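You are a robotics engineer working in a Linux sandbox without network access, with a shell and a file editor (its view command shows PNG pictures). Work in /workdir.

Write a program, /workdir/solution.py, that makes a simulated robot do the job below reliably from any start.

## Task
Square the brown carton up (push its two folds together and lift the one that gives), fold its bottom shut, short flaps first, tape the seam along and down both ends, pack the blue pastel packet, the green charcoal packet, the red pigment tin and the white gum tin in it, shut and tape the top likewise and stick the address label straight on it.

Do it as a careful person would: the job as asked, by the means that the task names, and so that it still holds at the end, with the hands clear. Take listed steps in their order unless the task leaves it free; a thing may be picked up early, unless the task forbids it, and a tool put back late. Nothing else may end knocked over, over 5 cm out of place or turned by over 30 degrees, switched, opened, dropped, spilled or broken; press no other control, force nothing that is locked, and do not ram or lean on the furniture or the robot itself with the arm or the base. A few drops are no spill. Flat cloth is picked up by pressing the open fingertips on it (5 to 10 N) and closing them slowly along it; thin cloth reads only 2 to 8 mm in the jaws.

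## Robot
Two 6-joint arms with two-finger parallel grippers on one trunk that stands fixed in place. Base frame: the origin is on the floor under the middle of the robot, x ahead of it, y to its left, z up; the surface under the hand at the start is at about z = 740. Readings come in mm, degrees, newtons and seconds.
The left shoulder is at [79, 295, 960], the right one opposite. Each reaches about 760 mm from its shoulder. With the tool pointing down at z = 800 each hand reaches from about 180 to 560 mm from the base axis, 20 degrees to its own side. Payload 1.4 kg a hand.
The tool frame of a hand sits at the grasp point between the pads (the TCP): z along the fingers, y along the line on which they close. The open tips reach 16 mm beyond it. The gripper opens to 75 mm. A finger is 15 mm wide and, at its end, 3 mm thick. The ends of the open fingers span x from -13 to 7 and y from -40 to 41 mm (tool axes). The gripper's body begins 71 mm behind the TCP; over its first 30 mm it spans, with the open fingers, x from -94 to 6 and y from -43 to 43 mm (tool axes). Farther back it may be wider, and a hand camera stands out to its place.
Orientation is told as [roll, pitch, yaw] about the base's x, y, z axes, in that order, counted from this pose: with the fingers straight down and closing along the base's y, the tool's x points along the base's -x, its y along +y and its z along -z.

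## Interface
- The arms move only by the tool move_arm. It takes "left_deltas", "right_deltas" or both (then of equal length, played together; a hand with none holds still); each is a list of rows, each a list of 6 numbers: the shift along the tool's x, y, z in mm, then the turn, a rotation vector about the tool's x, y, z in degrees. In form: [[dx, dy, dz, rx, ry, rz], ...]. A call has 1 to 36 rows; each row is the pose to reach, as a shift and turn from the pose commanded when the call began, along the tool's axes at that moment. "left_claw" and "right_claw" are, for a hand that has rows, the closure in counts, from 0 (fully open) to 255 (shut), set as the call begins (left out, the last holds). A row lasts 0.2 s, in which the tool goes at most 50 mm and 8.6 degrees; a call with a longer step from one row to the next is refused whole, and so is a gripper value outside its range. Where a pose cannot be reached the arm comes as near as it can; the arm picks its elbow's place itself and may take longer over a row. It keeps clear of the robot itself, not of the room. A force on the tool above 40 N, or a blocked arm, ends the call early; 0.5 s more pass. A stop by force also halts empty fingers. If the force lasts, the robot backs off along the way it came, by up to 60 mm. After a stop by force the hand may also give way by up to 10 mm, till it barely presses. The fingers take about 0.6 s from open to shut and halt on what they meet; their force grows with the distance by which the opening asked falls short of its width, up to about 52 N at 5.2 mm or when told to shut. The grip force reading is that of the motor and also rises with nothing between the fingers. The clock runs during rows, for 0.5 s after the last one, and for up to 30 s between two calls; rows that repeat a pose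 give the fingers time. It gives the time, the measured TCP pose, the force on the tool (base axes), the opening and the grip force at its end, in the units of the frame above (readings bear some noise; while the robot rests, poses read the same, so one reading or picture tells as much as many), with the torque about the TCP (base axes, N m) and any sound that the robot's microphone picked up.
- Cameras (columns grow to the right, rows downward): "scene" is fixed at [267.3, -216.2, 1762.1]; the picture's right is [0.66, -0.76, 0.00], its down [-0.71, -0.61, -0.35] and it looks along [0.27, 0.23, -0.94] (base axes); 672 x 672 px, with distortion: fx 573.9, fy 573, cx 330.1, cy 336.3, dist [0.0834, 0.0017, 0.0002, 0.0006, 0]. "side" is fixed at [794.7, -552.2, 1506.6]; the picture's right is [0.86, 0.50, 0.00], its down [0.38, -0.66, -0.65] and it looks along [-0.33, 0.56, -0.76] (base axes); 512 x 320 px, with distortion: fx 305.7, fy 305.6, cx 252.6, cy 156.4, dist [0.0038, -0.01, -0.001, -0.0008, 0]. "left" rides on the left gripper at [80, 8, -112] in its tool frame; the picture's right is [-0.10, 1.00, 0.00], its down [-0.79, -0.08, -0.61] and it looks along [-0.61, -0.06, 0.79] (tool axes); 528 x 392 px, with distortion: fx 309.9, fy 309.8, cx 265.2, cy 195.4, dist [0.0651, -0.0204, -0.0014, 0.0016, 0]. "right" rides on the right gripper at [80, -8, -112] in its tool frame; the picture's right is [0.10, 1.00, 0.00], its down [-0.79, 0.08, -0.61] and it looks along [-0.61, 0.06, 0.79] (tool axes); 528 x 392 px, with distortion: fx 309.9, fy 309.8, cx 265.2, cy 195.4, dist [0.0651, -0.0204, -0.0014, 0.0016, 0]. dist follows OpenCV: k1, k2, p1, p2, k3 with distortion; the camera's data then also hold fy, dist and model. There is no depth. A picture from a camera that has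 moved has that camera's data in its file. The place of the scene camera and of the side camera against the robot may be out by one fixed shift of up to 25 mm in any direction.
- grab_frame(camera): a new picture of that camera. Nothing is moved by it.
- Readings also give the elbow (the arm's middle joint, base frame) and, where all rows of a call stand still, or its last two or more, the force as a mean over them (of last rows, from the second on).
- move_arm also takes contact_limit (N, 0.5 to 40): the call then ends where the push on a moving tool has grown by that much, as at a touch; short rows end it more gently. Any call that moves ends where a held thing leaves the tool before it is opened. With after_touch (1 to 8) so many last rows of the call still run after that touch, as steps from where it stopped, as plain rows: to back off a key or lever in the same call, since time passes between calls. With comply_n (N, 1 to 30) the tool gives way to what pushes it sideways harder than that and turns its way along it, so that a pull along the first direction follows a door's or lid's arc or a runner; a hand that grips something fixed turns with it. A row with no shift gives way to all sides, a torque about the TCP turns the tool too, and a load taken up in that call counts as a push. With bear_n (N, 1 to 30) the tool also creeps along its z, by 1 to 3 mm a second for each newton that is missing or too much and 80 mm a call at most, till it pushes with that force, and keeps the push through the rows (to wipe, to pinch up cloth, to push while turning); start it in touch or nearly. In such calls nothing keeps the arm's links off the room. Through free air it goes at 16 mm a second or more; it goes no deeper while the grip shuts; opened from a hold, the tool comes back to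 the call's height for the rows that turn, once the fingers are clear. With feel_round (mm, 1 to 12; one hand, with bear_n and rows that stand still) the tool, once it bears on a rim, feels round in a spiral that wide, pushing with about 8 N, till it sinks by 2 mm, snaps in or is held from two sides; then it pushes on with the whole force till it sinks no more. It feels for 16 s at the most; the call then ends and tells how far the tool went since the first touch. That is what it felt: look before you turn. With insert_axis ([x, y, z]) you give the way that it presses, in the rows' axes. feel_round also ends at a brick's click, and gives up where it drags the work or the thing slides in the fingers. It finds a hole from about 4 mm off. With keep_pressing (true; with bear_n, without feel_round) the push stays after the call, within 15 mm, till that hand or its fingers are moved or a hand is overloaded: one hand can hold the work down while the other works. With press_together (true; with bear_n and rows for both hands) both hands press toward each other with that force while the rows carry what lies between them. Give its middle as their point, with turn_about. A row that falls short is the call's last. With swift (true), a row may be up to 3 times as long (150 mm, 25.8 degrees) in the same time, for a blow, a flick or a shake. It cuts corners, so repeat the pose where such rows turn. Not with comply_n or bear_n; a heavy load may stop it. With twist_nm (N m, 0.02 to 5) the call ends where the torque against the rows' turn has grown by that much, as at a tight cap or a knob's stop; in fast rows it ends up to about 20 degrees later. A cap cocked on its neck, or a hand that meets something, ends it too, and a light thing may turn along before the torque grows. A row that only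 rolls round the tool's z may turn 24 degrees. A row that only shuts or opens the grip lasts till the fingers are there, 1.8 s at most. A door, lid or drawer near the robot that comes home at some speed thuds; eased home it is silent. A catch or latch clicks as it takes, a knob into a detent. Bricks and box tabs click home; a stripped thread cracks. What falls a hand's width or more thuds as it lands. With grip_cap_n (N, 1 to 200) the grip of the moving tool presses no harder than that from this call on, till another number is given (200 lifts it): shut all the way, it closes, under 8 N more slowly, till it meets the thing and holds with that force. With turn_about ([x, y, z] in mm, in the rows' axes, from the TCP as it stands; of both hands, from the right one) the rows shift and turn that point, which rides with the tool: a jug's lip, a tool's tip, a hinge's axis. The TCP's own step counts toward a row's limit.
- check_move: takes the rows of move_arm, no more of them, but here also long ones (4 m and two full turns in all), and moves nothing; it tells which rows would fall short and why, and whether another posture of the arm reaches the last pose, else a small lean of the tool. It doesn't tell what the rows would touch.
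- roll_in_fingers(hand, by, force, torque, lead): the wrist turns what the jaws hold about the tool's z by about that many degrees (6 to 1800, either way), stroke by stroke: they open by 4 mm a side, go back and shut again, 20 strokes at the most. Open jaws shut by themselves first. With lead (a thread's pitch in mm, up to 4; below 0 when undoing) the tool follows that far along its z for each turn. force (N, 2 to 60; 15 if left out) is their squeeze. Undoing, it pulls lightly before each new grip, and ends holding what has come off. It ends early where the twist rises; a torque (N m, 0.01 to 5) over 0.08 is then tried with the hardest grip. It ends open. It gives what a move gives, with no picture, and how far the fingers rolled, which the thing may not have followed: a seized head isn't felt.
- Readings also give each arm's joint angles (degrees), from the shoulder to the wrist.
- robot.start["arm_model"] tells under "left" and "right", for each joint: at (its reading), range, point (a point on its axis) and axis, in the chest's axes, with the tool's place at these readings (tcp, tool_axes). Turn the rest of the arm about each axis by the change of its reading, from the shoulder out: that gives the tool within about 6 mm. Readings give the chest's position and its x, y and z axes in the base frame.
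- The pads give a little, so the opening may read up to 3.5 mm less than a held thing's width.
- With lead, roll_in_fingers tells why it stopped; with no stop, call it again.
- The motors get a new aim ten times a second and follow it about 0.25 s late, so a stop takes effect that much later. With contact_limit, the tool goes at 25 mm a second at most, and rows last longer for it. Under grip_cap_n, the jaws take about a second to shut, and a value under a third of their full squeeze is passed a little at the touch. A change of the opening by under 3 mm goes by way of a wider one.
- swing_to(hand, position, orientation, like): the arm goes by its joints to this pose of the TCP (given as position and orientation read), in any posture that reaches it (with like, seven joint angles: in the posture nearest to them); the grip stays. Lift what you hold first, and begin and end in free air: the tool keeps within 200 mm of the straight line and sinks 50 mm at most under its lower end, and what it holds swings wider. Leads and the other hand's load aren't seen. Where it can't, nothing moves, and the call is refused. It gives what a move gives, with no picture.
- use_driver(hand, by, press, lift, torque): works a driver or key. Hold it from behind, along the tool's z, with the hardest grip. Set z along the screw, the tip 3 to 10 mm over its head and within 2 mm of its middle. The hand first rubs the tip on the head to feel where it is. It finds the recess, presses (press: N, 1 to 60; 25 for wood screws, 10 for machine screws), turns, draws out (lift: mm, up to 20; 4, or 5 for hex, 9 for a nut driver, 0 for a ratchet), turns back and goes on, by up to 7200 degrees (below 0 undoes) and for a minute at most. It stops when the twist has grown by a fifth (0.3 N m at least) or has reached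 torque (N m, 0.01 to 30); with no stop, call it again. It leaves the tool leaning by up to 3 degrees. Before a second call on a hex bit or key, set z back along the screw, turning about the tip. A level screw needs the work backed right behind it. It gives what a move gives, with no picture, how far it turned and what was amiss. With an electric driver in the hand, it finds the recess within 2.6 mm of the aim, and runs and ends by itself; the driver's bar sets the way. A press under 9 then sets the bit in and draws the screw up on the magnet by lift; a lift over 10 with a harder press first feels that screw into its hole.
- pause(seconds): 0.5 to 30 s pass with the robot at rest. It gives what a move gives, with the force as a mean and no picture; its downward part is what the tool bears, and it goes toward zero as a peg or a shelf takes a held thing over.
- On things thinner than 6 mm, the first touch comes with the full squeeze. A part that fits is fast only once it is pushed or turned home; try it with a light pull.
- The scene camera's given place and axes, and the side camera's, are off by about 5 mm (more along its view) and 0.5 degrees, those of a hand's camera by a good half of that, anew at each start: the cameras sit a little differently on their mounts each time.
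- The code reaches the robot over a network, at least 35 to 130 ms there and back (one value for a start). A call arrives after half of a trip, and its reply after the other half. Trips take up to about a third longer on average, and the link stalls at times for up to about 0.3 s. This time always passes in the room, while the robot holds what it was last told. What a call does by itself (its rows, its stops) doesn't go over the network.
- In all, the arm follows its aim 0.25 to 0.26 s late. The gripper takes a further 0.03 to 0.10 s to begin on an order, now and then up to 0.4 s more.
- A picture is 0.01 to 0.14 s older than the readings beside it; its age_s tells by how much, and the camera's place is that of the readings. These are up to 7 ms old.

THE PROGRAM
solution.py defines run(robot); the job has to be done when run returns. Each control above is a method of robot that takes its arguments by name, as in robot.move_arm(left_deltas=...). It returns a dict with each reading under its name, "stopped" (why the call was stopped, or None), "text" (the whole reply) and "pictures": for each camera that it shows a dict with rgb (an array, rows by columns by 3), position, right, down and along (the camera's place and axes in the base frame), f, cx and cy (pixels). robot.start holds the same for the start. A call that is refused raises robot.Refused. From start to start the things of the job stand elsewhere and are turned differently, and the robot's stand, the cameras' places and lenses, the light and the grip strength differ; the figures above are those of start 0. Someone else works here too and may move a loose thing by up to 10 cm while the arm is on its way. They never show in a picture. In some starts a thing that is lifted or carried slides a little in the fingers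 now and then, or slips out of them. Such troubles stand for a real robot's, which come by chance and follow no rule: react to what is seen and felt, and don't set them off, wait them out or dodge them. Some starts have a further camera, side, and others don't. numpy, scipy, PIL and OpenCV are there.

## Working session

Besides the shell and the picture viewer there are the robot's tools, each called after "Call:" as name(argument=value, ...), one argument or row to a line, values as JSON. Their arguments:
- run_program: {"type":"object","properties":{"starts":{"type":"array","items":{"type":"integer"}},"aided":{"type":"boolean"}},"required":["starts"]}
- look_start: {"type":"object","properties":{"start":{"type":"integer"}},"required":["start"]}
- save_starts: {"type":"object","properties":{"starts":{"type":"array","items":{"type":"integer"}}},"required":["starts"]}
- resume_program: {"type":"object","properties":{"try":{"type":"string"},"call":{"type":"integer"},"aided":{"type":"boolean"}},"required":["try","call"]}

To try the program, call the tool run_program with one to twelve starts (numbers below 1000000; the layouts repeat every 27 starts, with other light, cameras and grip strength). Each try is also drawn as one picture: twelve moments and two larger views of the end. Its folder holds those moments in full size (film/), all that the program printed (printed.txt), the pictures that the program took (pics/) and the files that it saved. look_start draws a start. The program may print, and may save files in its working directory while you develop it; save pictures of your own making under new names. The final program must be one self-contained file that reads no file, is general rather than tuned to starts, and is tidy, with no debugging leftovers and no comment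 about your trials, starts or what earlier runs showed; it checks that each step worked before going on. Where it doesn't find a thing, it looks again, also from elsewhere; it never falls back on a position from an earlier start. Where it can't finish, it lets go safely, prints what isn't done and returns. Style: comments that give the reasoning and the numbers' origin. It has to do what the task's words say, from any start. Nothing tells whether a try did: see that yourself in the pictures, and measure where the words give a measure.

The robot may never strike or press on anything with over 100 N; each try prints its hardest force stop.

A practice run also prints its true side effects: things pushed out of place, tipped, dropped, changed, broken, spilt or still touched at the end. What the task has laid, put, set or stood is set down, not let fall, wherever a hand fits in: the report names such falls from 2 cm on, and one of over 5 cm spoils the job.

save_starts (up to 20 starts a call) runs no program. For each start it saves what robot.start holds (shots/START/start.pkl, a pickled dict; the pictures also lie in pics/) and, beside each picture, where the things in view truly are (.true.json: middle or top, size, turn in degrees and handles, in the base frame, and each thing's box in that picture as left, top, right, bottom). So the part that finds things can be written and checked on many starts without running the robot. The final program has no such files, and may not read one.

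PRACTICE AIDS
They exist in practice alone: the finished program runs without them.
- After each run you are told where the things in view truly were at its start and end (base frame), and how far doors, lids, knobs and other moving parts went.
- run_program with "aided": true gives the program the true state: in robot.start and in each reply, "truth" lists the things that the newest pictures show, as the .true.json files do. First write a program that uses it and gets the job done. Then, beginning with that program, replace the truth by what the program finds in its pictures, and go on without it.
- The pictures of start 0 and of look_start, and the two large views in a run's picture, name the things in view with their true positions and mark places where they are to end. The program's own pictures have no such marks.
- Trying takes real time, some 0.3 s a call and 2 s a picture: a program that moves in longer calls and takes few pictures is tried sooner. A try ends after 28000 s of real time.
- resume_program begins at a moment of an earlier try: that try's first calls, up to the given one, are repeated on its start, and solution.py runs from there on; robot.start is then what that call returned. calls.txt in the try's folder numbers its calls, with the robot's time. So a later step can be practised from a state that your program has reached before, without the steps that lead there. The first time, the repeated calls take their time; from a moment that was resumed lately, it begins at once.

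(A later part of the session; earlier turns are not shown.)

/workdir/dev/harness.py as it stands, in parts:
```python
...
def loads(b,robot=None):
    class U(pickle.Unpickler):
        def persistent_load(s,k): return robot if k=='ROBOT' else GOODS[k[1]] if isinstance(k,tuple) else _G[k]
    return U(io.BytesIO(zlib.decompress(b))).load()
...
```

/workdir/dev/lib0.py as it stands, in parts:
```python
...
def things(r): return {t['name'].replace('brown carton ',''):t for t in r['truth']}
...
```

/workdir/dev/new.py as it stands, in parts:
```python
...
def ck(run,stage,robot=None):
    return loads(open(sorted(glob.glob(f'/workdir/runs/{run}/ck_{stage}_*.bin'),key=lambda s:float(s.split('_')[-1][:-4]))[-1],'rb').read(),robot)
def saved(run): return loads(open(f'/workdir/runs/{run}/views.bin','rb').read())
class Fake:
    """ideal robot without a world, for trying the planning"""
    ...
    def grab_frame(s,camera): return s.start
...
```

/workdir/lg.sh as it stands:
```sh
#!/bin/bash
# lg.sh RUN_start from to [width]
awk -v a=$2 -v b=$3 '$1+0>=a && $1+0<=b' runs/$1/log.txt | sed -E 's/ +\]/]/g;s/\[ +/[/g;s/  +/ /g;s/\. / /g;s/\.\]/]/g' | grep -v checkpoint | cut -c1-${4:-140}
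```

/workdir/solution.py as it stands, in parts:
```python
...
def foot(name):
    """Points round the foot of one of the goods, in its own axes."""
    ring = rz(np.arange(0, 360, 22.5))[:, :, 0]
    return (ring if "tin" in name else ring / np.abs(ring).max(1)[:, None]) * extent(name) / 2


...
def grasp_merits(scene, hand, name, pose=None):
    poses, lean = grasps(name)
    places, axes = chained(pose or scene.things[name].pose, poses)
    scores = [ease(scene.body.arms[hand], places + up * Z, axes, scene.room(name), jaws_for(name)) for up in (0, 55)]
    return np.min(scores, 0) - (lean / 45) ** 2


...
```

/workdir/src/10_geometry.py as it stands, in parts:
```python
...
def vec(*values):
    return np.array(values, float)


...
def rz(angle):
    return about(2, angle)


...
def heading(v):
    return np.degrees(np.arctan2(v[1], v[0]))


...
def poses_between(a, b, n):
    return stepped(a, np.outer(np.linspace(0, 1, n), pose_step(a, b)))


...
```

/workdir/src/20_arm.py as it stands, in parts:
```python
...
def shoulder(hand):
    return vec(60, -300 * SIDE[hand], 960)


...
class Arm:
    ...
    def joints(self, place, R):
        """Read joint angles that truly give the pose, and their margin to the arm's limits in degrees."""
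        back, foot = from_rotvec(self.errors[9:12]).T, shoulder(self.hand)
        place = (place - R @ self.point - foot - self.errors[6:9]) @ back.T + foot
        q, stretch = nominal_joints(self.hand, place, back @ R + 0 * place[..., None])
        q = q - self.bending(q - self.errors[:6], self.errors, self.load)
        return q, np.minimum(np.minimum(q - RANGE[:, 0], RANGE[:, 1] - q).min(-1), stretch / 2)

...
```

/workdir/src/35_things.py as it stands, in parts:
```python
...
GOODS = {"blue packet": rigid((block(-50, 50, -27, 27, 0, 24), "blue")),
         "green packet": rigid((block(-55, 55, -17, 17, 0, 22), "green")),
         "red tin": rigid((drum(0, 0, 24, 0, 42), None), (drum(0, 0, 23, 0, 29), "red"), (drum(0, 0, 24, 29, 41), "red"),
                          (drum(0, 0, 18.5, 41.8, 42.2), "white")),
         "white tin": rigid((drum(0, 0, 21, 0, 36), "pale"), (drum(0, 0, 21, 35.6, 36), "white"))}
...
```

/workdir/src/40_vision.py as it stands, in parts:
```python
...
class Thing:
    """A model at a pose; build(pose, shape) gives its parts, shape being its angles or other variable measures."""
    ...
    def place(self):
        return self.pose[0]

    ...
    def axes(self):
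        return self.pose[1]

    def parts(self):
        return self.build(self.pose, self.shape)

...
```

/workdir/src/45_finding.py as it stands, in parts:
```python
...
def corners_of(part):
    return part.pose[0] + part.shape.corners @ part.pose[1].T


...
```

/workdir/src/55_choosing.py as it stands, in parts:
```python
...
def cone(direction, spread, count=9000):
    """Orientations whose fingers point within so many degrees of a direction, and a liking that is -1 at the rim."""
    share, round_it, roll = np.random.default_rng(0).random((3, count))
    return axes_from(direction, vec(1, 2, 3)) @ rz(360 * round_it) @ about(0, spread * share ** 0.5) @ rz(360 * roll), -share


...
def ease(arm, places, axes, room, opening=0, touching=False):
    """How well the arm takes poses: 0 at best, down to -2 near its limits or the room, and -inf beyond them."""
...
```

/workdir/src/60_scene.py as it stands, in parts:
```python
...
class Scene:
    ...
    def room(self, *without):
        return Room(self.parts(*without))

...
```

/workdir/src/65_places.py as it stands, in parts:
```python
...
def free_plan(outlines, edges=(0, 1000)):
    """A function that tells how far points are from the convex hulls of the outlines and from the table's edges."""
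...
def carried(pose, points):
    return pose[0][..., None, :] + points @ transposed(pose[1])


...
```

View /workdir/v/a.png

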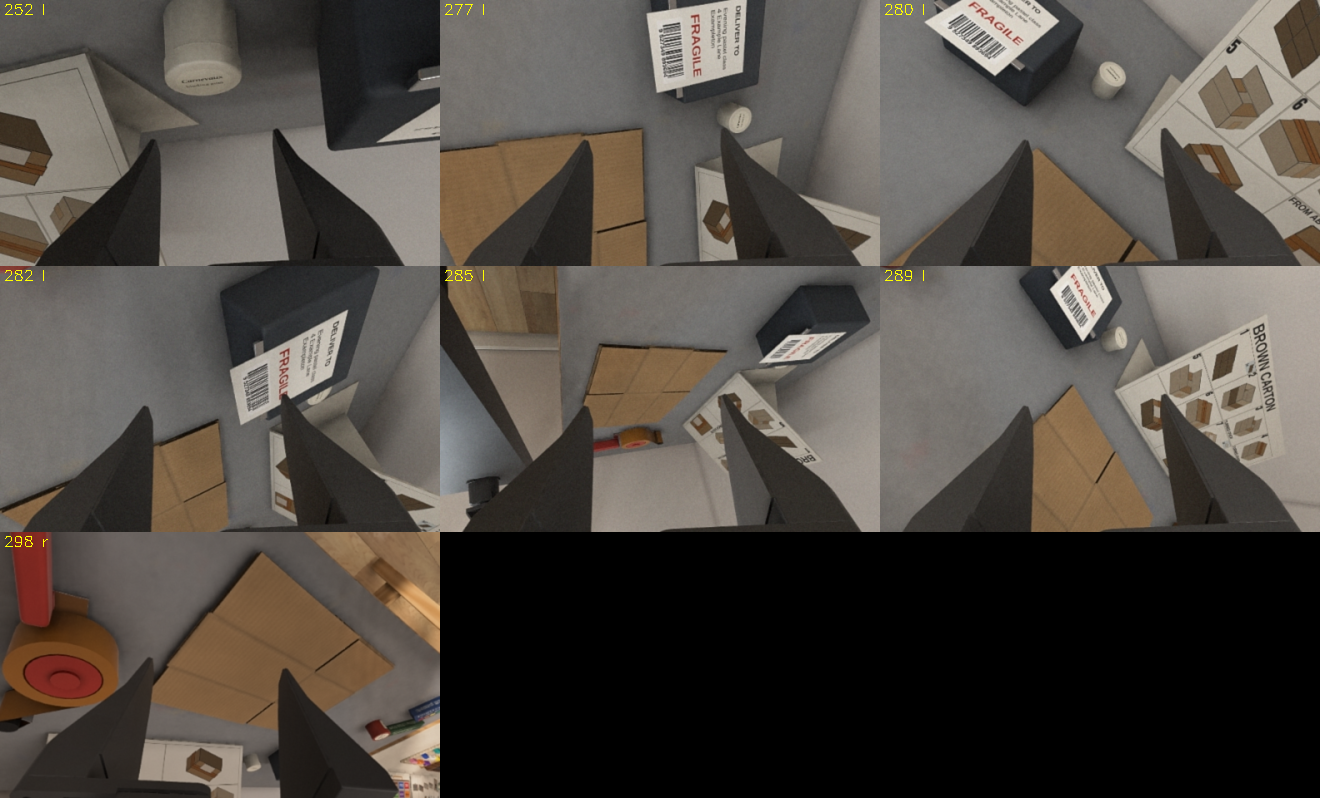

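```bash
cd /workdir && ./lg.sh 071_start30 655 800 130 | head -30; awk '$1>672&&$1<715' runs/071_start30/moves.txt | cut -c1-120 | head -24; for r in 51 52 31; do echo == $r; grep -a -B4 -A2 '!' runs/071_start$r/log.txt | cut -c1-130 | grep -av "^--"; done
```

```text
662.1 fit 1 share 0.71 [369.4 -18.8 747.6] 89.0 moved [2.6 -7.1 0.6] 
662.1 > pack red tin
666.3 fit 1 share 0.80 [339.8 489.5 740] -15.0 moved [-0.2 -0.5 0] 
682.5 fit 1 share 0.61 [400.3 -5.9 794] -91.1 moved [2.5 2.3 0] [92.4 90 90 90 90 2.1 -3.1 2.9 0]
697.4 ! pack the left hand cannot reach [438 -11 832]
697.4 > recover
703.4 > pack red tin
703.4 > draw_near red tin
703.4 > drag red tin 4.5
711.6 fit 1 share 0.00 [438.2 -10.6 771] -91.1 moved [0 0 0] 
717.2 fit 2 share 0.00 [710 -48 740] 0.0 moved [0 0 0] 
717.2 fit 2 share 0.00 [278 -116 740] 0.0 moved [0 0 0] 
717.2 fit 2 share 0.00 [846 456 740] 0.0 moved [0 0 0] 
721.4 fit 3 share 0.00 [710 -48 740] 0.0 moved [0 0 0] 
721.4 fit 3 share 0.00 [738 -16 740] 0.0 moved [0 0 0] 
721.4 fit 3 share 0.00 [738 544 740] 0.0 moved [0 0 0] 
728.9 fit 4 share 0.00 [710 -48 740] 0.0 moved [0 0 0] 
728.9 fit 4 share 0.00 [738 -16 740] 0.0 moved [0 0 0] 
728.9 fit 4 share 0.00 [738 544 740] 0.0 moved [0 0 0] 
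734.6 fit 5 share 0.00 [710 -48 740] 0.0 moved [0 0 0] 
734.6 fit 5 share 0.00 [738 -16 740] 0.0 moved [0 0 0] 
734.6 fit 5 share 0.00 [738 544 740] 0.0 moved [0 0 0] 
746.9 fit 6 share 0.00 [710 -48 740] 0.0 moved [0 0 0] 
746.9 fit 6 share 0.00 [738 -16 740] 0.0 moved [0 0 0] 
746.9 fit 6 share 0.00 [738 544 740] 0.0 moved [0 0 0] 
752.6 fit 7 share 0.00 [710 -48 740] 0.0 moved [0 0 0] 
752.6 fit 7 share 0.00 [738 -16 740] 0.0 moved [0 0 0] 
752.6 fit 7 share 0.00 [738 544 740] 0.0 moved [0 0 0] 
752.6 ! drag the red tin was not found
752.6 ! draw_near the red tin was not found
675.1 grip<take L 340,491,755 e 0,2,-1 F -1,1,-5 ft 0,0,4 o 47 lag 8 q3 106;
676.2 take<pack L 344,493,773 e 4,4,1 F 0,0,4 ft 0,0,-2 o 47 lag 17 q3 105;
677.7 pack<attempt L 347,493,810 e 7,4,3 F 0,0,4 ft 0,1,-2 o 47 lag 14 q3 101;
682.5 travel<pack L 430,-16,975 e -6,-3,-7 F 1,1,-5 ft -2,1,-1 o 47 lag 10 q3 41;
683.8 travel<pack L 433,-13,977 e -5,-2,-5 F 1,1,-1 ft -6,4,-4 o 47 lag 6 q3 40;
685.2 pack<attempt L 436,-13,934 e -2,-3,2 F 1,1,-4 ft -3,2,0 o 47 lag 5 q3 39;
686.2 settle<pack L 437,-10,934 e -1,1,2 F 1,0,0 ft 7,-6,2 o 47 lag 15 q3 40;
687.1 settle<pack L 440,-9,929 e 2,2,-3 F 0,0,-5 ft 0,0,1 o 47 lag 11 q3 41;
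688.1 settle<pack L 438,-12,934 e 0,-1,2 F -2,0,6 ft 3,-2,-2 o 47 lag 24 q3 40;
690.2 pack<attempt L 435,-12,828 e -3,-1,-4 F 0,0,-4 ft 1,-2,1 o 47 lag 12 q3 39;
691.9 set_down<pack L 437,-15,799 e -1,-4,0 F -1,0,-1 ft -4,5,-1 o 47 lag 5 q3 31;
692.9 settle<set_down L 437,-8,801 e -1,3,2 F 1,1,-1 ft 0,0,-2 o 47 lag 17 q3 32;
693.8 settle<set_down L 438,-10,801 e 0,1,2 F 0,0,-3 ft 1,-2,-1 o 47 lag 13 q3 32;
694.9 settle<set_down L 438,-14,801 e 0,-4,2 F 0,-1,1 ft 4,-4,0 o 47 lag 11 q3 33;
696.0 set_down<pack L 435,-11,779 e -3,0,-7 F -1,0,-4 ft 0,1,5 o 47 lag 17 q3 36;
697.4 grip<set_down L 436,-14,779 e -2,-3,-7 F -1,0,-4 ft 0,0,2 o 60 lag 17 q3 36;
698.3 draw_back<recover L 435,-13,774 e -1,0,-5 F -1,0,-5 ft 0,2,2 o 60 lag 17 q3 36; R 285,-566,1098 e 0,-2,2 F -1,0,3 
699.7 grip<draw_back L 434,-14,774 e -2,-1,-5 F -1,0,-5 ft -2,1,1 o 74 lag 15 q3 36;
701.2 grip<draw_back R 286,-568,1100 e 0,-4,4 F -1,1,2 ft 0,1,-2 o 15 lag 13 q3 92;
703.4 draw_back<recover L 446,-32,887 e 1,-4,-3 F -1,0,4 ft 6,-4,0 o 74 lag 15 q3 42; R 252,-532,1164 e 1,-6,8 F -1,1,1 
711.6 travel<drag L 278,570,1095 e -3,3,3 F 0,0,1 ft 3,1,2 o 74 lag 1 q3 95; R 447,-5,860 e 1,0,2 F -1,1,4 ft -1,0,-2 o 
== 51
105.8 fit 1 share 0.75 [603.5 150.9 740. ] 0.0 moved [3.9 3.1 0. ] 
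129.3 > shift_good left white tin
135.9 fit 1 share 0.00 [693.8  26.2 740. ] 0.0 moved [0. 0. 0.] 
141.6 fit 2 share 0.59 [703.7  24.2 740. ] 0.0 moved [5.7 0.2 0. ] 
141.6 ! shift_good the white tin was no longer in its place
141.6 > recover
148.1 > shift_good left white tin
469.5  R 534,-153,917 e -4,1,-1 F -2,5,-3 L 374,-13,931 e -6,-2,0 F 4,-4,-17 | c 430,-67,876 hd -43 up 0,-100,0 bbf=90 fbf=87 lbf=
471.3  R 522,-142,945 e 0,-2,0 F 1,1,-3 L 372,-12,930 e -8,-1,-1 F 2,-3,-18 | c 430,-67,876 hd -43 up 0,-100,0 bbf=90 fbf=88 lbf=1
472.9 heard rip
472.9  R 530,-157,919 e 17,-25,-23 F 1,3,-4 L 373,-13,931 e -7,-2,0 F 2,-2,-14 | c 430,-67,876 hd -43 up 0,-100,0 bbf=90 fbf=88 lb
472.9 ! tape_seam the roller is not on the seam
472.9 > recover
483.6 heard snap
== 52
128.1 > shift_good left red tin
135.5 fit 1 share 0.33 [518.8  79.7 740. ] 0.0 moved [ 0.4 -2.3  0. ] 
137.8 fit 2 share 0.00 [314. 144. 740.] 0.0 moved [0. 0. 0.] 
137.8 fit 2 share 0.50 [518.2  78.8 740. ] 0.0 moved [ 0.2 -1.2  0. ] 
137.8 ! shift_good the red tin was no longer in its place
137.8 > recover
143.5 > shift_good left red tin
== 31
81.4 fit 1 share 0.89 [305.5 126.3 740. ] 123.5 moved [-0.1 -0.   0. ] 
102.8 > shift_good left white tin
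105.8 fit 1 share 0.00 [407.8  85.6 740. ] 0.0 moved [0. 0. 0.] 
110.2 fit 2 share 0.61 [377.2 150.6 740. ] 0.0 moved [-0.8  2.6  0. ] 
110.2 ! shift_good the white tin was no longer in its place
110.2 > recover
116.7 > shift_good left white tin
121.0 fit 1 share 0.00 [377.2 150.6 740. ] 0.0 moved [0. 0. 0.] 
125.1 fit 2 share 0.80 [366.8 169.2 740. ] 0.0 moved [ 4.8 -2.8  0. ] 
125.1 ! shift_good the white tin was no longer in its place
125.1 > recover
131.5 > shift_good left blue packet
210.9 fit 2 share 0.87 [439.8 -82.4 740. ] -85.1 moved [-3.  -8.1  0. ] [2. 0. 0. 0. 0. 0. 0. 0. 0.]
210.9 > press_open 142
214.9 fit 2 share 0.72 [437.6 -87.7 740. ] -84.8 moved [-2.2 -5.2  0. ] [2. 0. 0. 0. 0. 0. 0. 0. 0.]
232.5 STOP stopped in row 9 (left hand): the force on the tool passed its limit at 40 N (the readings are from after the stop); th
232.5 ! press_open a move was stopped: stopped in row 9 (left hand): the force on the tool passed its limit at 40 N (the readings 
232.5 > recover
238.9 > find_carton
```

```bash
cd /workdir && cat src/65_places.py; cat build.py mk.sh; awk '$2>250&&$2<266' runs/071_start27/calls.txt; awk '$1>460&&$1<490' runs/071_start51/moves.txt | cut -c1-130; grep -n "def feeder_parts" -A8 src/35_things.py;  grep -n "def card_parts" -A12 src/35_things.py
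```

```text
# ---------------------------------------------------------------- where to work

def free_plan(outlines, edges=(0, 1000)):
    """A function that tells how far points are from the convex hulls of the outlines and from the table's edges."""
    free = ((PLAN[..., 0] > edges[0]) & (PLAN[..., 1] < edges[1])).astype(np.uint8)
    for points in outlines:
        cv2.fillConvexPoly(free, cv2.convexHull(((points - PLAN[0, 0])[:, 1::-1] / CELL).round().astype(np.int32)), 0)
    distances = CELL * cv2.distanceTransform(free, cv2.DIST_L2, 5)

    def gap(points):
        cells = ((points - PLAN[0, 0])[..., :2] / CELL).round().astype(int).clip(0, np.array(free.shape) - 1)
        return distances[cells[..., 0], cells[..., 1]]
    return gap


def on_table(x, y, yaw):
    return np.stack(np.broadcast_arrays(x, y, TABLE), -1), rz(yaw)


def carried(pose, points):
    return pose[0][..., None, :] + points @ transposed(pose[1])


# The outline of the flat carton, and of that with room for a fingertip beside each fold.
FLAT_OUTLINE = vec(*[(x, y, 0) for x in np.linspace(-120, 290, 18) for y in (-137, 137)],
                   *[(x, y, 0) for x in (-120, 290) for y in np.linspace(-137, 137, 12)])
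SQUARING_OUTLINE = np.vstack([FLAT_OUTLINE, [(x, y, 0) for x in (-175, 325) for y in (-40, 0, 40)]])
FOOTPRINT = block(-124, 124, -89, 89, 0, 1).corners


def squaring_merit(scene, poses):
    """How well the flat carton lies for both hands, and so that the right one can get at its bottom flaps after."""
    (x, y, _), yaw = poses[0].T, heading(poses[1][:, :, 0].T)
    others, arms = scene.parts("carton", *GOODS), scene.body.arms
    model = Thing(lying_carton_parts, (ORIGIN, np.eye(3)), SOUGHT["carton"][0].shape)
    clear = free_plan([corners_of(part) for part in others])(carried(poses, SQUARING_OUTLINE)).min(-1)
    # Leaning outward, a gripper's body comes down low beside the carton.
    hands = np.min([ease(arms[hand], *chained(poses, fold_goal(model, hand, angle, out=out)[:2]), Room(others), touching=True)
                    for hand in HANDS for angle, out in ((0, 17), (0, 0), (85, 0))], 0)
    starts = [[part[0] for part in swing_up(squared(model), model.pose, along, 40)] for along in (-30, 0, 30)]
    lifting = np.max([ease(arms["right"], *chained(poses, start), Room(others)) for start in starts], 0)
    return (np.minimum(clear - 22, 0) / 10 + np.minimum(x - max(430, scene.edges[0] + 75), 0) / 25
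            + hands.clip(min=-6) + lifting.clip(min=-3)
            - ((x - 440) / 70) ** 2 - ((y + 70) / 75) ** 2 - ((yaw + 88) / 14) ** 2)


def choose_places(scene):
    """Where the carton is squared, folded and taped, and where the left hand can reach down into it."""
    spots = on_table(*grid(np.arange(380, 500, 6.0), np.arange(-160, 30, 8.0), np.arange(-100, -69, 3.0)))
    k = np.argmax(squaring_merit(scene, spots))
    scene.squaring_spot = spots[0][k], spots[1][k]
    scene.taping_spots = [choose_taping_spot(scene, lower) for lower in ((0, 0), (90, 90))]
    # Pointing straight down, the left hand reaches 470 mm from its shoulder; its end wall lies 120 mm nearer.
    x = max(390, scene.edges[0] + 92)
    scene.packing_spot, scene.folding_spot = (on_table(x, 300 - np.sqrt(max(0, reach ** 2 - (x - 60) ** 2)), -90)
                                              for reach in (450, 520))


def carton_zones(scene):
    """The parts of the table that the carton is going to pass over."""
    squaring = np.vstack([carried(pose, SQUARING_OUTLINE) for pose in (scene.squaring_spot, scene.things["carton"].pose)])
    spots = scene.folding_spot, scene.packing_spot, *scene.taping_spots
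    working = np.vstack([carried(pose, FOOTPRINT) for pose in spots])
    return [squaring, working] if scene.things["carton"].build is lying_carton_parts else [working]
"""build.py [dev/exp.py [TRY:STAGE ...]]  -> solution.py (with the dev harness if an experiment is named)"""
import sys,glob,base64,zlib,os
src=''.join(open(f).read() for f in sorted(glob.glob('/workdir/src/*.py')))
if len(sys.argv)>1:
    res={}
    for a in sys.argv[2:]:
        run,stage=a.split(':'); 
        for d in glob.glob(f'/workdir/runs/{run}*'):
            f=glob.glob(f'{d}/ck_{stage}_*.bin')
            if not f: print(d,'no checkpoint'); continue
            f=sorted(f,key=lambda s:float(s.split('_')[-1][:-4]))[-1]
            t=float(f.split('_')[-1][:-4]); calls=[l.split() for l in open(d+'/calls.txt') if l.split() and l.split()[0].isdigit()]
            c=[c for c in calls if abs(float(c[1])-t)<.11]
            print('resume',os.path.basename(d),'call',c[-1][0] if c else None,'t',t)
            res[t]=base64.b64encode(open(f,'rb').read()).decode()
    src+='\nRESUME=%r\n'%res+open('/workdir/dev/harness.py').read()+open(sys.argv[1]).read()
open('/workdir/solution.py','w').write(src)
#!/bin/bash
# mk.sh 'main body' [RUN:stage...]
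b="$1"; shift; (cat dev/flow.py; printf 'def main(scene):\n    s=scene; %s\n' "$b") > dev/x.py; python build.py dev/x.py "$@"
135 251.6 s move_arm
136 251.7 s grab_frame
137 252.7 s move_arm
138 253.8 s move_arm
139 255.0 s move_arm
140 256.2 s move_arm
141 257.9 s move_arm
142 262.3 s move_arm
143 263.7 s move_arm
144 264.9 s move_arm
461.9 tape_seam<tape_shut R 553,-171,883 e -4,2,-4 F 0,-1,2 ft 1,1,-3 o 22 lag 18 q3 80;
463.2 settle<tape_seam R 562,-172,887 e 4,0,0 F 0,-1,3 ft 1,1,-6 o 22 lag 67 q3 80;
464.2 settle<tape_seam R 557,-173,886 e -1,0,0 F -1,-1,-1 ft -7,2,-6 o 22 lag 26 q3 80;
465.7 roll<tape_seam R 547,-161,883 e 3,-1,4 F 1,2,0 ft 7,-2,-4 o 22 lag 46 q3 86; L 372,-12,930 e -7,-1,0 F 2,-3,-18 ft -1,1,18 o
467.4 roll<tape_seam R 536,-151,884 e -3,4,6 F -2,6,-1 ft 10,-5,-2 o 22 lag 47 q3 88; L 374,-13,931 e -6,-2,0 F 4,-4,-17 ft -4,2,1
469.5 roll<tape_seam R 534,-153,917 e -4,1,-1 F -2,5,-3 ft 3,-3,-6 o 22 lag 54 q3 85; L 374,-13,931 e -6,-2,0 F 4,-4,-17 ft -3,3,1
471.3 roll<tape_seam R 522,-142,945 e 0,-2,0 F 1,1,-3 ft 5,-1,-3 o 22 lag 38 q3 88; L 372,-12,930 e -8,-1,-1 F 2,-3,-18 ft 0,0,18 
472.9 roll<tape_seam R 530,-157,919 e 17,-25,-23 F 1,3,-4 ft 4,-2,-2 o 22 lag 26 q3 94; L 373,-13,931 e -7,-2,0 F 2,-2,-14 ft -4,2
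474.1 draw_back<recover L 373,-15,935 e -1,-2,4 F -2,1,0 ft 4,-3,1 o 75 lag 11 q3 104; R 528,-163,914 e -2,-6,-6 F 0,0,-2 ft -1,0,
475.4 grip<draw_back L 373,-15,936 e -1,-2,5 F -1,1,0 ft 3,-4,1 o 75 lag 11 q3 104;
477.6 draw_back<recover L 355,-2,1022 e 0,-4,1 F -1,0,1 ft 3,-3,3 o 75 lag 6 q3 108; R 507,-167,1008 e -1,-5,1 F -1,-1,0 ft 5,0,-1
483.6 travel<put_gun_back L 270,556,1075 e -3,0,-2 F -3,-1,3 ft 1,0,-3 o 75 lag 12 q3 95; R 672,-508,833 e -4,-4,-6 F 0,0,-1 ft -8
485.4 put_gun<put_gun_back R 670,-505,774 e -6,-2,-9 F 1,0,0 ft 0,0,-3 o 22 lag 9 q3 56;
486.7 settle<put_gun R 679,-506,786 e 3,-2,3 F 1,0,1 ft 1,0,-6 o 22 lag 56 q3 55;
487.8 settle<put_gun R 678,-504,785 e 2,-1,2 F 0,0,0 ft 6,-5,-6 o 22 lag 41 q3 55;
488.8 settle<put_gun R 674,-503,783 e -2,0,0 F -1,0,1 ft -4,4,-3 o 22 lag 20 q3 55;
72:def card_parts(pose, shape):
73-    return [Part(block(-215, 215, -3, 30, 0, 305), chained(pose, (ORIGIN, about(0, -30))), None)]
```

```bash
cd /workdir && sed -n 38,73p src/35_things.py; cat > dev/x27.py <<'E'
import numpy as np
def run(robot):
    def show(tag):
        r=robot.grab_frame(camera='scene'); print(tag,r.get('time_s'),[(t['name'],t['centre'],t.get('tilt')) for t in r['truth'] if 'white' in t['name'] or 'feeder' in t['name']])
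    show('before'); robot.grab_frame(camera='left'); print(robot.start['left_position'],robot.start['left_ft_force'])
E
cp dev/x27.py solution.py
```

```text
    return carton_parts(chained(upright, (WIDTH / 2 * vec(*cs(shape[CORNER]), 0), np.eye(3))), shape)


def rigid(*pieces):
    """The build function of a thing made of fixed (shape, colour) pieces."""
    return lambda pose, shape: [Part(piece, pose, colour) for piece, colour in pieces]


# The goods, each from the middle of its foot; x runs along a packet.
GOODS = {"blue packet": rigid((block(-50, 50, -27, 27, 0, 24), "blue")),
         "green packet": rigid((block(-55, 55, -17, 17, 0, 22), "green")),
         "red tin": rigid((drum(0, 0, 24, 0, 42), None), (drum(0, 0, 23, 0, 29), "red"), (drum(0, 0, 24, 29, 41), "red"),
                          (drum(0, 0, 18.5, 41.8, 42.2), "white")),
         "white tin": rigid((drum(0, 0, 21, 0, 36), "pale"), (drum(0, 0, 21, 35.6, 36), "white"))}
# The tape gun, from the middle of its roller: x from the handle to the nose, z up as it lies on its side.
gun_parts = rigid((block(-295, -168, 23, 44, -14.5, 14.5), "red"), (drum(-107, 60.5, 54, -24, 24), "orange"),
                  (drum(-107, 60.5, 37, 24, 24.4), "red"), (drum(-107, 60.5, 37, -24.4, -24), "red"),
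                  (drum(0, 0, 11, 25, 25.4), "black"), (drum(0, 0, 11, -25.4, -25), "black"),
                  (block(-60, 12, -12, 30, -26, 26), None), (block(-185, -160, 40, 80, -29, -20), None))
GUN_HEIGHT = 29
# What shows only when the gun is held up: the steel plate on which it lies, and the tape round the roller.
gun_underside_parts = rigid((Prism([(-183, 15), (0, -6), (4, 2), (-75, 77), (-183, 77)], -29, -26), "pale"),
                            (Prism([(-53, 60), (-10.5, -6.5), (-5, -11.5), (3, -12), (10, -7), (12, 2)], -24, 24), "orange"))
# The label from its middle, and the feeder from the middle of its foot; y runs from the label's free end.
LABEL = block(-38, 38, -57, 57, -0.3, 0.3)
label_parts = rigid((LABEL, "white"))
# From close by, a label that fills the picture no longer looks whiter than the rest.
near_label_parts = rigid((LABEL, "pale"))
feeder_parts = rigid((block(-58, 58, -50, 58, 0, 74), "black"))
LABEL_ON_FEEDER = (vec(0, -26, 75), np.eye(3))
# The instruction card is found by a strip along its lower edge, from which it leans back by 30 degrees.
card_foot_parts = rigid((block(-210, 210, 0, 50, 0, 2), "white"))


def card_parts(pose, shape):
    return [Part(block(-215, 215, -3, 30, 0, 305), chained(pose, (ORIGIN, about(0, -30))), None)]
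```

Call:
resume_program(
  try="071_start27",
  call=141,
  aided=true,
)

```text
start 27: the program ran to its end; ended at 258 s after 2 calls; force stops 0; side effects: none; picture: runs/072_start27/film.png
truly, at the start (base frame, mm): brown carton middle [450.0, -11.0, 742.0], turned -94.0 degrees; blue pastel packet middle [522.0, 183.0, 752.0], turned 84.0 degrees; brown carton inside top [405.0, -9.0, 828.0], turned -94.0 degrees; green charcoal packet middle [449.0, 226.0, 751.0], turned -95.0 degrees; red pigment tin middle [548.0, 316.0, 761.0], turned -129.0 degrees; white gum tin middle [680.0, 86.0, 758.0], turned 86.0 degrees; address label middle [644.0, 208.0, 815.0], turned -85.0 degrees; brown carton front bottom flap middle [356.0, -5.0, 742.0], turned to 0.0 degrees (shut 90.0, open 0.0); brown carton left bottom flap middle [362.0, 29.0, 749.0], turned to 0.0 degrees (shut 90.0, open 0.0); brown carton back bottom flap middle [345.0, -175.0, 752.0], turned to 0.0 degrees (shut 90.0, open 0.0); brown carton right bottom flap middle [347.0, -210.0, 745.0], turned to -0.0 degrees (shut 90.0, open 0.0); brown carton left wall middle [452.0, 24.0, 749.0], turned to 2.0 degrees (shut 90.0, open 0.0); brown carton back wall middle [439.0, -181.0, 752.0], turned to 178.0 degrees (shut 90.0, open 0.0); brown carton right wall middle [437.0, -216.0, 745.0], turned to 2.0 degrees (shut 90.0, open 0.0); brown carton left top flap middle [542.0, 18.0, 749.0], turned to 0.0 degrees (shut 90.0, open 0.0); brown carton front top flap middle [543.0, -17.0, 742.0], turned to 0.0 degrees (shut 90.0, open 0.0)
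truly, at the end (base frame, mm): brown carton middle [450.0, -11.0, 742.0], turned -94.0 degrees; blue pastel packet middle [359.0, 424.0, 752.0], turned 165.0 degrees; brown carton inside top [405.0, -9.0, 828.0], turned -94.0 degrees; green charcoal packet middle [457.0, 462.0, 751.0], turned -44.0 degrees; red pigment tin middle [486.0, 351.0, 761.0], turned -144.0 degrees; white gum tin middle [743.0, 93.0, 758.0], turned 83.0 degrees; address label middle [644.0, 208.0, 815.0], turned -85.0 degrees; label feeder middle [670.0, 210.0, 777.0], turned -85.0 degrees; brown carton left top flap middle [542.0, 18.0, 749.0], turned to 0.0 degrees (shut 90.0, open 0.0); brown carton front top flap middle [543.0, -17.0, 742.0], turned to 0.0 degrees (shut 90.0, open 0.0); brown carton left wall middle [452.0, 24.0, 749.0], turned to 2.0 degrees (shut 90.0, open 0.0); carton leaflet middle [793.0, -192.0, 873.0], turned -86.0 degrees; brown carton back top flap middle [532.0, -187.0, 752.0], turned to 0.0 degrees (shut 90.0, open 0.0); brown carton left bottom flap middle [362.0, 29.0, 749.0], turned to 0.0 degrees (shut 90.0, open 0.0); brown carton front bottom flap middle [356.0, -5.0, 742.0], turned to 0.0 degrees (shut 90.0, open 0.0); brown carton right top flap middle [526.0, -222.0, 745.0], turned to -0.0 degrees (shut 90.0, open 0.0)
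truly, parts that move: brown carton front bottom flap turns from 90 (shut) to 0 (open) degrees: 0 at the start, 0 to 0 on the way, 0 at the end; brown carton left bottom flap turns from 90 (shut) to 0 (open) degrees: 0 at the start, 0 to 0 on the way, 0 at the end; brown carton back bottom flap turns from 90 (shut) to 0 (open) degrees: 0 at the start, 0 to 0 on the way, 0 at the end; brown carton right bottom flap turns from 90 (shut) to 0 (open) degrees: -0 at the start, -0 to -0 on the way, -0 at the end; brown carton left wall turns from 90 (shut) to 0 (open) degrees: 2 at the start, 2 to 2 on the way, 2 at the end; brown carton back wall turns from 90 (shut) to 0 (open) degrees: 178 at the start, 178 to 178 on the way, 178 at the end; brown carton right wall turns from 90 (shut) to 0 (open) degrees: 2 at the start, 2 to 2 on the way, 2 at the end; brown carton left top flap turns from 90 (shut) to 0 (open) degrees: 0 at the start, 0 to 0 on the way, 0 at the end
before None [('white gum tin', [743.0, 93.0, 758.0], 0), ('label feeder', [670.0, 210.0, 777.0], 0)]
[679.0, 78.5, 774.5] [1.2, -1.2, 2.7]
```

Call:
resume_program(
  try="071_start27",
  call=137,
  aided=true,
)

```text
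start 27: the program ran to its end; ended at 253 s after 2 calls; force stops 0; side effects: none; picture: runs/073_start27/film.png
truly, at the start (base frame, mm): brown carton middle [450.0, -11.0, 742.0], turned -94.0 degrees; blue pastel packet middle [522.0, 183.0, 752.0], turned 84.0 degrees; brown carton inside top [405.0, -9.0, 828.0], turned -94.0 degrees; green charcoal packet middle [449.0, 226.0, 751.0], turned -95.0 degrees; red pigment tin middle [548.0, 316.0, 761.0], turned -129.0 degrees; white gum tin middle [680.0, 86.0, 758.0], turned 86.0 degrees; address label middle [644.0, 208.0, 815.0], turned -85.0 degrees; brown carton front bottom flap middle [356.0, -5.0, 742.0], turned to 0.0 degrees (shut 90.0, open 0.0); brown carton left bottom flap middle [362.0, 29.0, 749.0], turned to 0.0 degrees (shut 90.0, open 0.0); brown carton back bottom flap middle [345.0, -175.0, 752.0], turned to 0.0 degrees (shut 90.0, open 0.0); brown carton right bottom flap middle [347.0, -210.0, 745.0], turned to -0.0 degrees (shut 90.0, open 0.0); brown carton left wall middle [452.0, 24.0, 749.0], turned to 2.0 degrees (shut 90.0, open 0.0); brown carton back wall middle [439.0, -181.0, 752.0], turned to 178.0 degrees (shut 90.0, open 0.0); brown carton right wall middle [437.0, -216.0, 745.0], turned to 2.0 degrees (shut 90.0, open 0.0); brown carton left top flap middle [542.0, 18.0, 749.0], turned to 0.0 degrees (shut 90.0, open 0.0); brown carton front top flap middle [543.0, -17.0, 742.0], turned to 0.0 degrees (shut 90.0, open 0.0)
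truly, at the end (base frame, mm): brown carton middle [450.0, -11.0, 742.0], turned -94.0 degrees; blue pastel packet middle [359.0, 424.0, 752.0], turned 165.0 degrees; brown carton inside top [405.0, -9.0, 828.0], turned -94.0 degrees; green charcoal packet middle [457.0, 462.0, 751.0], turned -44.0 degrees; red pigment tin middle [486.0, 351.0, 761.0], turned -144.0 degrees; white gum tin middle [743.0, 93.0, 758.0], turned 83.0 degrees; address label middle [644.0, 208.0, 815.0], turned -85.0 degrees; label feeder middle [670.0, 210.0, 777.0], turned -85.0 degrees; brown carton left top flap middle [542.0, 18.0, 749.0], turned to 0.0 degrees (shut 90.0, open 0.0); brown carton front top flap middle [543.0, -17.0, 742.0], turned to 0.0 degrees (shut 90.0, open 0.0); brown carton left wall middle [452.0, 24.0, 749.0], turned to 2.0 degrees (shut 90.0, open 0.0); carton leaflet middle [793.0, -192.0, 873.0], turned -86.0 degrees; brown carton back top flap middle [532.0, -187.0, 752.0], turned to 0.0 degrees (shut 90.0, open 0.0); brown carton left bottom flap middle [362.0, 29.0, 749.0], turned to 0.0 degrees (shut 90.0, open 0.0); brown carton front bottom flap middle [356.0, -5.0, 742.0], turned to 0.0 degrees (shut 90.0, open 0.0); brown carton right top flap middle [526.0, -222.0, 745.0], turned to -0.0 degrees (shut 90.0, open 0.0)
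truly, parts that move: brown carton front bottom flap turns from 90 (shut) to 0 (open) degrees: 0 at the start, 0 to 0 on the way, 0 at the end; brown carton left bottom flap turns from 90 (shut) to 0 (open) degrees: 0 at the start, 0 to 0 on the way, 0 at the end; brown carton back bottom flap turns from 90 (shut) to 0 (open) degrees: 0 at the start, 0 to 0 on the way, 0 at the end; brown carton right bottom flap turns from 90 (shut) to 0 (open) degrees: -0 at the start, -0 to -0 on the way, -0 at the end; brown carton left wall turns from 90 (shut) to 0 (open) degrees: 2 at the start, 2 to 2 on the way, 2 at the end; brown carton back wall turns from 90 (shut) to 0 (open) degrees: 178 at the start, 178 to 178 on the way, 178 at the end; brown carton right wall turns from 90 (shut) to 0 (open) degrees: 2 at the start, 2 to 2 on the way, 2 at the end; brown carton left top flap turns from 90 (shut) to 0 (open) degrees: 0 at the start, 0 to 0 on the way, 0 at the end
before None [('white gum tin', [743.0, 93.0, 758.0], 0), ('label feeder', [670.0, 210.0, 777.0], 0)]
[675.0, 87.6, 803.1] [1.4, 0.1, 1.1]
```

```bash
cd /workdir && cat src/45_finding.py; cat > dev/t14.py <<'E'
exec(open('/workdir/dev/new.py').read())
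s=ck('071_start27','00',Fake(0)); V,T=saved('071_start27')
o=[loads(b) for t,n,b in V if 360<t<366][-1]; s.things=o[3]; name='white tin'; s.things[name]=Thing(GOODS[name],(vec(746.5,81.8,740),np.eye(3)))
thing=s.things[name]; print({k:v.place.round() for k,v in s.things.items()},heading(s.things['card'].axes[:,0]))
gap = free_plan([corners_of(part) for part in s.parts(name)], s.edges); print('now',gap(carried(thing.pose, foot(name))).min())
a=s.body.arms['left']; ax=cone(-Z,90,40000)[0]
for tip in (vec(-10,3,36),vec(-15,5,36)):
    p=thing.place+tip; q,m=a.joints(p,ax); e=ease(a,p,ax,s.room(),touching=True); ok=np.isfinite(e); print((m>1).sum(),ok.sum(),e.max(),np.degrees(np.arccos(-ax[ok,2,2])).round()[:20],np.degrees(np.arccos(-ax[m>1,2,2])).min())
for length in (50,70,90,110,130,150,190):
  for bend in (0,25,-25,50,-50):
    way = rz(heading(shoulder('left') - thing.place) + bend)[:, 0]; target=(thing.place + length * way, thing.axes)
    print(length,bend,gap(carried(poses_between(thing.pose, target, 12), foot(name))).min().round(),grasp_merits(s,'left',name,target).max().round(1),end=' | ')
  print()
E
python dev/t14.py
```

```text
# ---------------------------------------------------------------- finding things on the table

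# The table as a plan of square cells; rows run along x, columns along y.
CELL = 4.0
PLAN = np.stack(np.meshgrid(np.arange(110, 950, CELL), np.arange(-760, 600, CELL), [0.0], indexing="ij"), -1)[:, :, 0]


def corners_of(part):
    return part.pose[0] + part.shape.corners @ part.pose[1].T


def outline_of(thing):
    return np.vstack([corners_of(part) for part in thing.parts()])


def colour_plan(eyes, views, colour, height, known=()):
    """How far the views agree, from 0 to 1, that each cell has the colour; known parts are looked past."""
    total, count = 0, 0.5
    for view in views:
        camera = eyes.camera(view)
        covered = np.zeros(view.free.shape, np.float32)
        # What has no colour in the model, as the card at the back, can only be mistaken for something white.
        for part in (part for part in known if part.colour or colour == "white"):
            corners, depths = view.project(camera, corners_of(part))
            if depths.min() > 20:
                cv2.fillConvexPoly(covered, cv2.convexHull(corners.astype(np.int32)), 1)
        pixels, depth = view.project(camera, PLAN + height * Z)
        seen = view.shows(pixels, depth) & (view.sample(covered, pixels) == 0)
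        total = total + seen * likeness(colour, view.sample(view.image, pixels))
        count = count + seen
    return (total / count).astype(np.float32)


def table_edges(eyes, views):
    """x of the table's front edge and y of its left one: where the plan turns grey along most of a line."""
    grey = colour_plan(eyes, views, "grey", TABLE)
    xs, ys = PLAN[:, 0, 0], PLAN[0, :, 1]
    step = np.r_[-np.linspace(0.2, 1, 8), np.linspace(1, 0.2, 8)]
    front = xs[np.correlate(grey[xs < 500][:, np.abs(ys + 100) < 500].mean(1), step).argmax() + 8] - CELL / 2
    near = (xs > front + 20) & (xs < 540)
    return front, ys[ys > 350][np.correlate(grey[near][:, ys > 350].mean(0), step).argmin() + 8] - CELL / 2


def candidates(eyes, views, thing, yaws, edges, known):
    """Poses at which the thing's footprint has its colours and the band round it has not, the best first."""
    scores = np.zeros((len(yaws), *PLAN.shape[:2]), np.float32)
    for colour in sorted({part.colour for part in thing.parts()} - {None, "pale"}):
        pieces = [corners_of(part) - thing.place for part in thing.parts() if part.colour == colour]
        corners = np.vstack(pieces)
        # A white thing shows best by its lit top, the others by their sides.
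        height = corners[:, 2].max() if colour == "white" else corners[:, 2].mean()
        plan = colour_plan(eyes, views, colour, thing.place[2] + height, known)
        # The floor tells nothing: it is as brown as a carton that juts out over it.
        plan[(PLAN[..., 0] < edges[0]) | (PLAN[..., 1] > edges[1])] = 0.5 * (colour == "brown")
        half = int(norm(corners).max() / CELL) + 6
        for score, yaw in zip(scores, yaws):
            inside = np.zeros((2 * half + 1,) * 2, np.float32)
            for piece in pieces:
                cells = (piece @ rz(yaw).T)[:, 1::-1] / CELL + half
                cv2.fillConvexPoly(inside, cv2.convexHull((16 * cells).astype(np.int32)), 1, shift=4)
            band = cv2.dilate(inside, np.ones((9, 9))) - inside
            score += cv2.filter2D(plan, -1, inside / inside.sum() - band / band.sum(), borderType=cv2.BORDER_REPLICATE)
    for _ in range(3):
        k, i, j = np.unravel_index(scores.argmax(), scores.shape)
        yield Thing(thing.build, (PLAN[i, j] + thing.place[2] * Z, rz(yaws[k]) @ thing.axes), thing.shape), scores.max()
        scores[:, norm(PLAN - PLAN[i, j]) < 40] = -1
{'carton': array([450., -17., 740.]), 'gun': array([ 621., -469.,  769.]), 'card': array([ 694., -128.,  740.]), 'label': array([645., 200., 815.]), 'feeder': array([671., 202., 740.]), 'green packet': array([460., 460., 740.]), 'blue packet': array([360., 420., 740.]), 'red tin': array([490., 350., 740.]), 'white tin': array([746.,  82., 740.])} -87.0
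now 0.0
3945 0 -inf [] 38.11411254285481
4207 0 -inf [] 37.405416812739844
50 0 0.0 -inf | 50 25 0.0 -inf | 50 -25 0.0 -inf | 50 50 0.0 -inf | 50 -50 0.0 -inf | 
70 0 0.0 -inf | 70 25 0.0 -1.3 | 70 -25 0.0 -inf | 70 50 0.0 -inf | 70 -50 0.0 -inf | 
90 0 0.0 -inf | 90 25 0.0 -0.8 | 90 -25 0.0 -inf | 90 50 0.0 -2.0 | 90 -50 0.0 -inf | 
110 0 0.0 -inf | 110 25 0.0 -0.6 | 110 -25 0.0 -inf | 110 50 0.0 -1.1 | 110 -50 0.0 -inf | 
130 0 0.0 -1.2 | 130 25 0.0 -0.5 | 130 -25 0.0 -inf | 130 50 0.0 -0.9 | 130 -50 0.0 -inf | 
150 0 0.0 -0.4 | 150 25 0.0 -0.4 | 150 -25 0.0 -inf | 150 50 0.0 -0.8 | 150 -50 0.0 -inf | 
190 0 0.0 -0.0 | 190 25 0.0 -2.1 | 190 -25 0.0 -inf | 190 50 0.0 -2.2 | 190 -50 0.0 -inf | 
```

```bash
cd /workdir && cat > dev/t15.py <<'E'
exec(open('/workdir/dev/new.py').read())
for d in sorted(glob.glob('/workdir/runs/06[79]_start*')+glob.glob('/workdir/runs/071_start*')):
    run=d.split('/')[-1]; s=ck(run,'00',Fake(0)); V,T=saved(run); c=s.things['card']; t=T.get('carton leaflet'); f=T['label feeder']
    mid=carried(c.parts()[0].pose,vec(0,0,148))[0]
    print(run,mid.round(),round(heading(c.axes[:,0])),t and (t['centre'],t['yaw']),t and (mid-t['centre']).round(), (s.things['feeder'].place-f['centre'])[:2].round())
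print(t)
E
python dev/t15.py; cat dev/t2.py
```

```text
067_start16 [ 800. -136.  868.] -87 ([809.0, -150.0, 873.0], -90.0) [-9. 14. -5.] [5. 7.]
067_start18 [ 832. -380.  868.] -87 ([856.0, -370.0, 873.0], -86.0) [-24. -10.  -5.] [ 0. -7.]
067_start19 [ 844. -328.  868.] -93 ([859.0, -300.0, 873.0], -90.0) [-15. -28.  -5.] [ 15. -24.]
067_start20 [ 772. -296.  868.] -84 ([790.0, -268.0, 873.0], -84.0) [-18. -28.  -5.] [  9. -18.]
067_start21 [ 720. -240.  868.] -90 ([744.0, -233.0, 873.0], -90.0) [-24.  -7.  -5.] [-5. -4.]
067_start22 [ 800. -148.  868.] -84 ([816.0, -152.0, 873.0], -86.0) [-16.   4.  -5.] [-0.  0.]
067_start23 [ 771. -348.  868.] -99 ([777.0, -397.0, 873.0], -96.0) [-6. 49. -5.] [ 11. -17.]
067_start5 [ 883. -220.  868.] -99 ([884.0, -223.0, 873.0], -100.0) [-1.  3. -5.] [17.  0.]
069_start1 [ 832. -252.  868.] -90 ([859.0, -250.0, 873.0], -90.0) [-27.  -2.  -5.] [-12.   3.]
069_start11 [ 772. -152.  868.] -93 ([792.0, -161.0, 873.0], -93.0) [-20.   9.  -5.] [-2.  2.]
069_start14 [ 784. -256.  868.] -90 ([809.0, -250.0, 873.0], -90.0) [-25.  -6.  -5.] [-4. -1.]
069_start22 [ 800. -140.  868.] -84 ([816.0, -152.0, 873.0], -86.0) [-16.  12.  -5.] [-4.  8.]
069_start23 [ 771. -336.  868.] -99 ([777.0, -397.0, 873.0], -96.0) [-6. 61. -5.] [10. -8.]
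069_start5 [ 883. -216.  868.] -99 ([884.0, -223.0, 873.0], -100.0) [-1.  7. -5.] [13.  1.]
069_start7 [ 732. -200.  868.] -90 ([759.0, -200.0, 873.0], -90.0) [-27.   0.  -5.] [-9.  1.]
069_start8 [796. -45. 868.] -72 ([866.0, -354.0, 873.0], -90.0) [-70. 309.  -5.] [-5. -3.]
071_start27 [ 768. -124.  868.] -87 ([793.0, -192.0, 873.0], -86.0) [-25.  68.  -5.] [ 1. -8.]
071_start29 [ 842. -225.  868.] -78 ([858.0, -216.0, 873.0], -77.0) [-16.  -9.  -5.] [1. 0.]
071_start30 [ 796. -200.  868.] -90 ([809.0, -200.0, 873.0], -90.0) [-13.   0.  -5.] [ 6. -4.]
071_start31 [ 772. -308.  868.] -96 ([783.0, -297.0, 873.0], -97.0) [-11. -11.  -5.] [ 16. -11.]
071_start44 [ 796. -300.  868.] -90 ([809.0, -300.0, 873.0], -90.0) [-13.   0.  -5.] [ 6. -4.]
071_start51 [ 856. -132.  868.] -93 ([869.0, -128.0, 873.0], -96.0) [-13.  -4.  -5.] [3. 8.]
071_start52 [ 796. -132.  868.] -90 ([811.0, -139.0, 873.0], -89.0) [-15.   7.  -5.] [1. 3.]
071_start53 [ 732. -340.  868.] -93 ([756.0, -343.0, 873.0], -91.0) [-24.   3.  -5.] [-4.  2.]
{'name': 'carton leaflet', 'centre': [756.0, -343.0, 873.0], 'size': [420.0, 193.0, 265.0], 'yaw': -91.0, 'tilt': 0, 'foot_top_z': [740.0, 1005.0], 't': 1086.2}
exec(open('/workdir/dev/new.py').read())
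_c=candidates
def candidates(*a):
    for g,sc in _c(*a): SC.append(round(float(sc),2)); yield g,sc
for k in map(int,sys.argv[1:]):
    try: V,T=saved(f'037_start{k}')
    except Exception as e: print(k,e); continue
    s=Scene(Fake(0)); SC=[]; s.look=lambda *a,**kw:(_ for _ in ()).throw(GiveUp('needs look')); s.body.travel=lambda *a,**kw:None
    try: interpret(s,list(V)); print(k,SC,[(n[:3],round(norm((s.things[n].place-T[TN[n]]['centre'])[:2])),round(float(s.things[n].share),2)) for n in GOODS],flush=True)
    except GiveUp as e: print(k,SC,e,list(s.things),flush=True)
```

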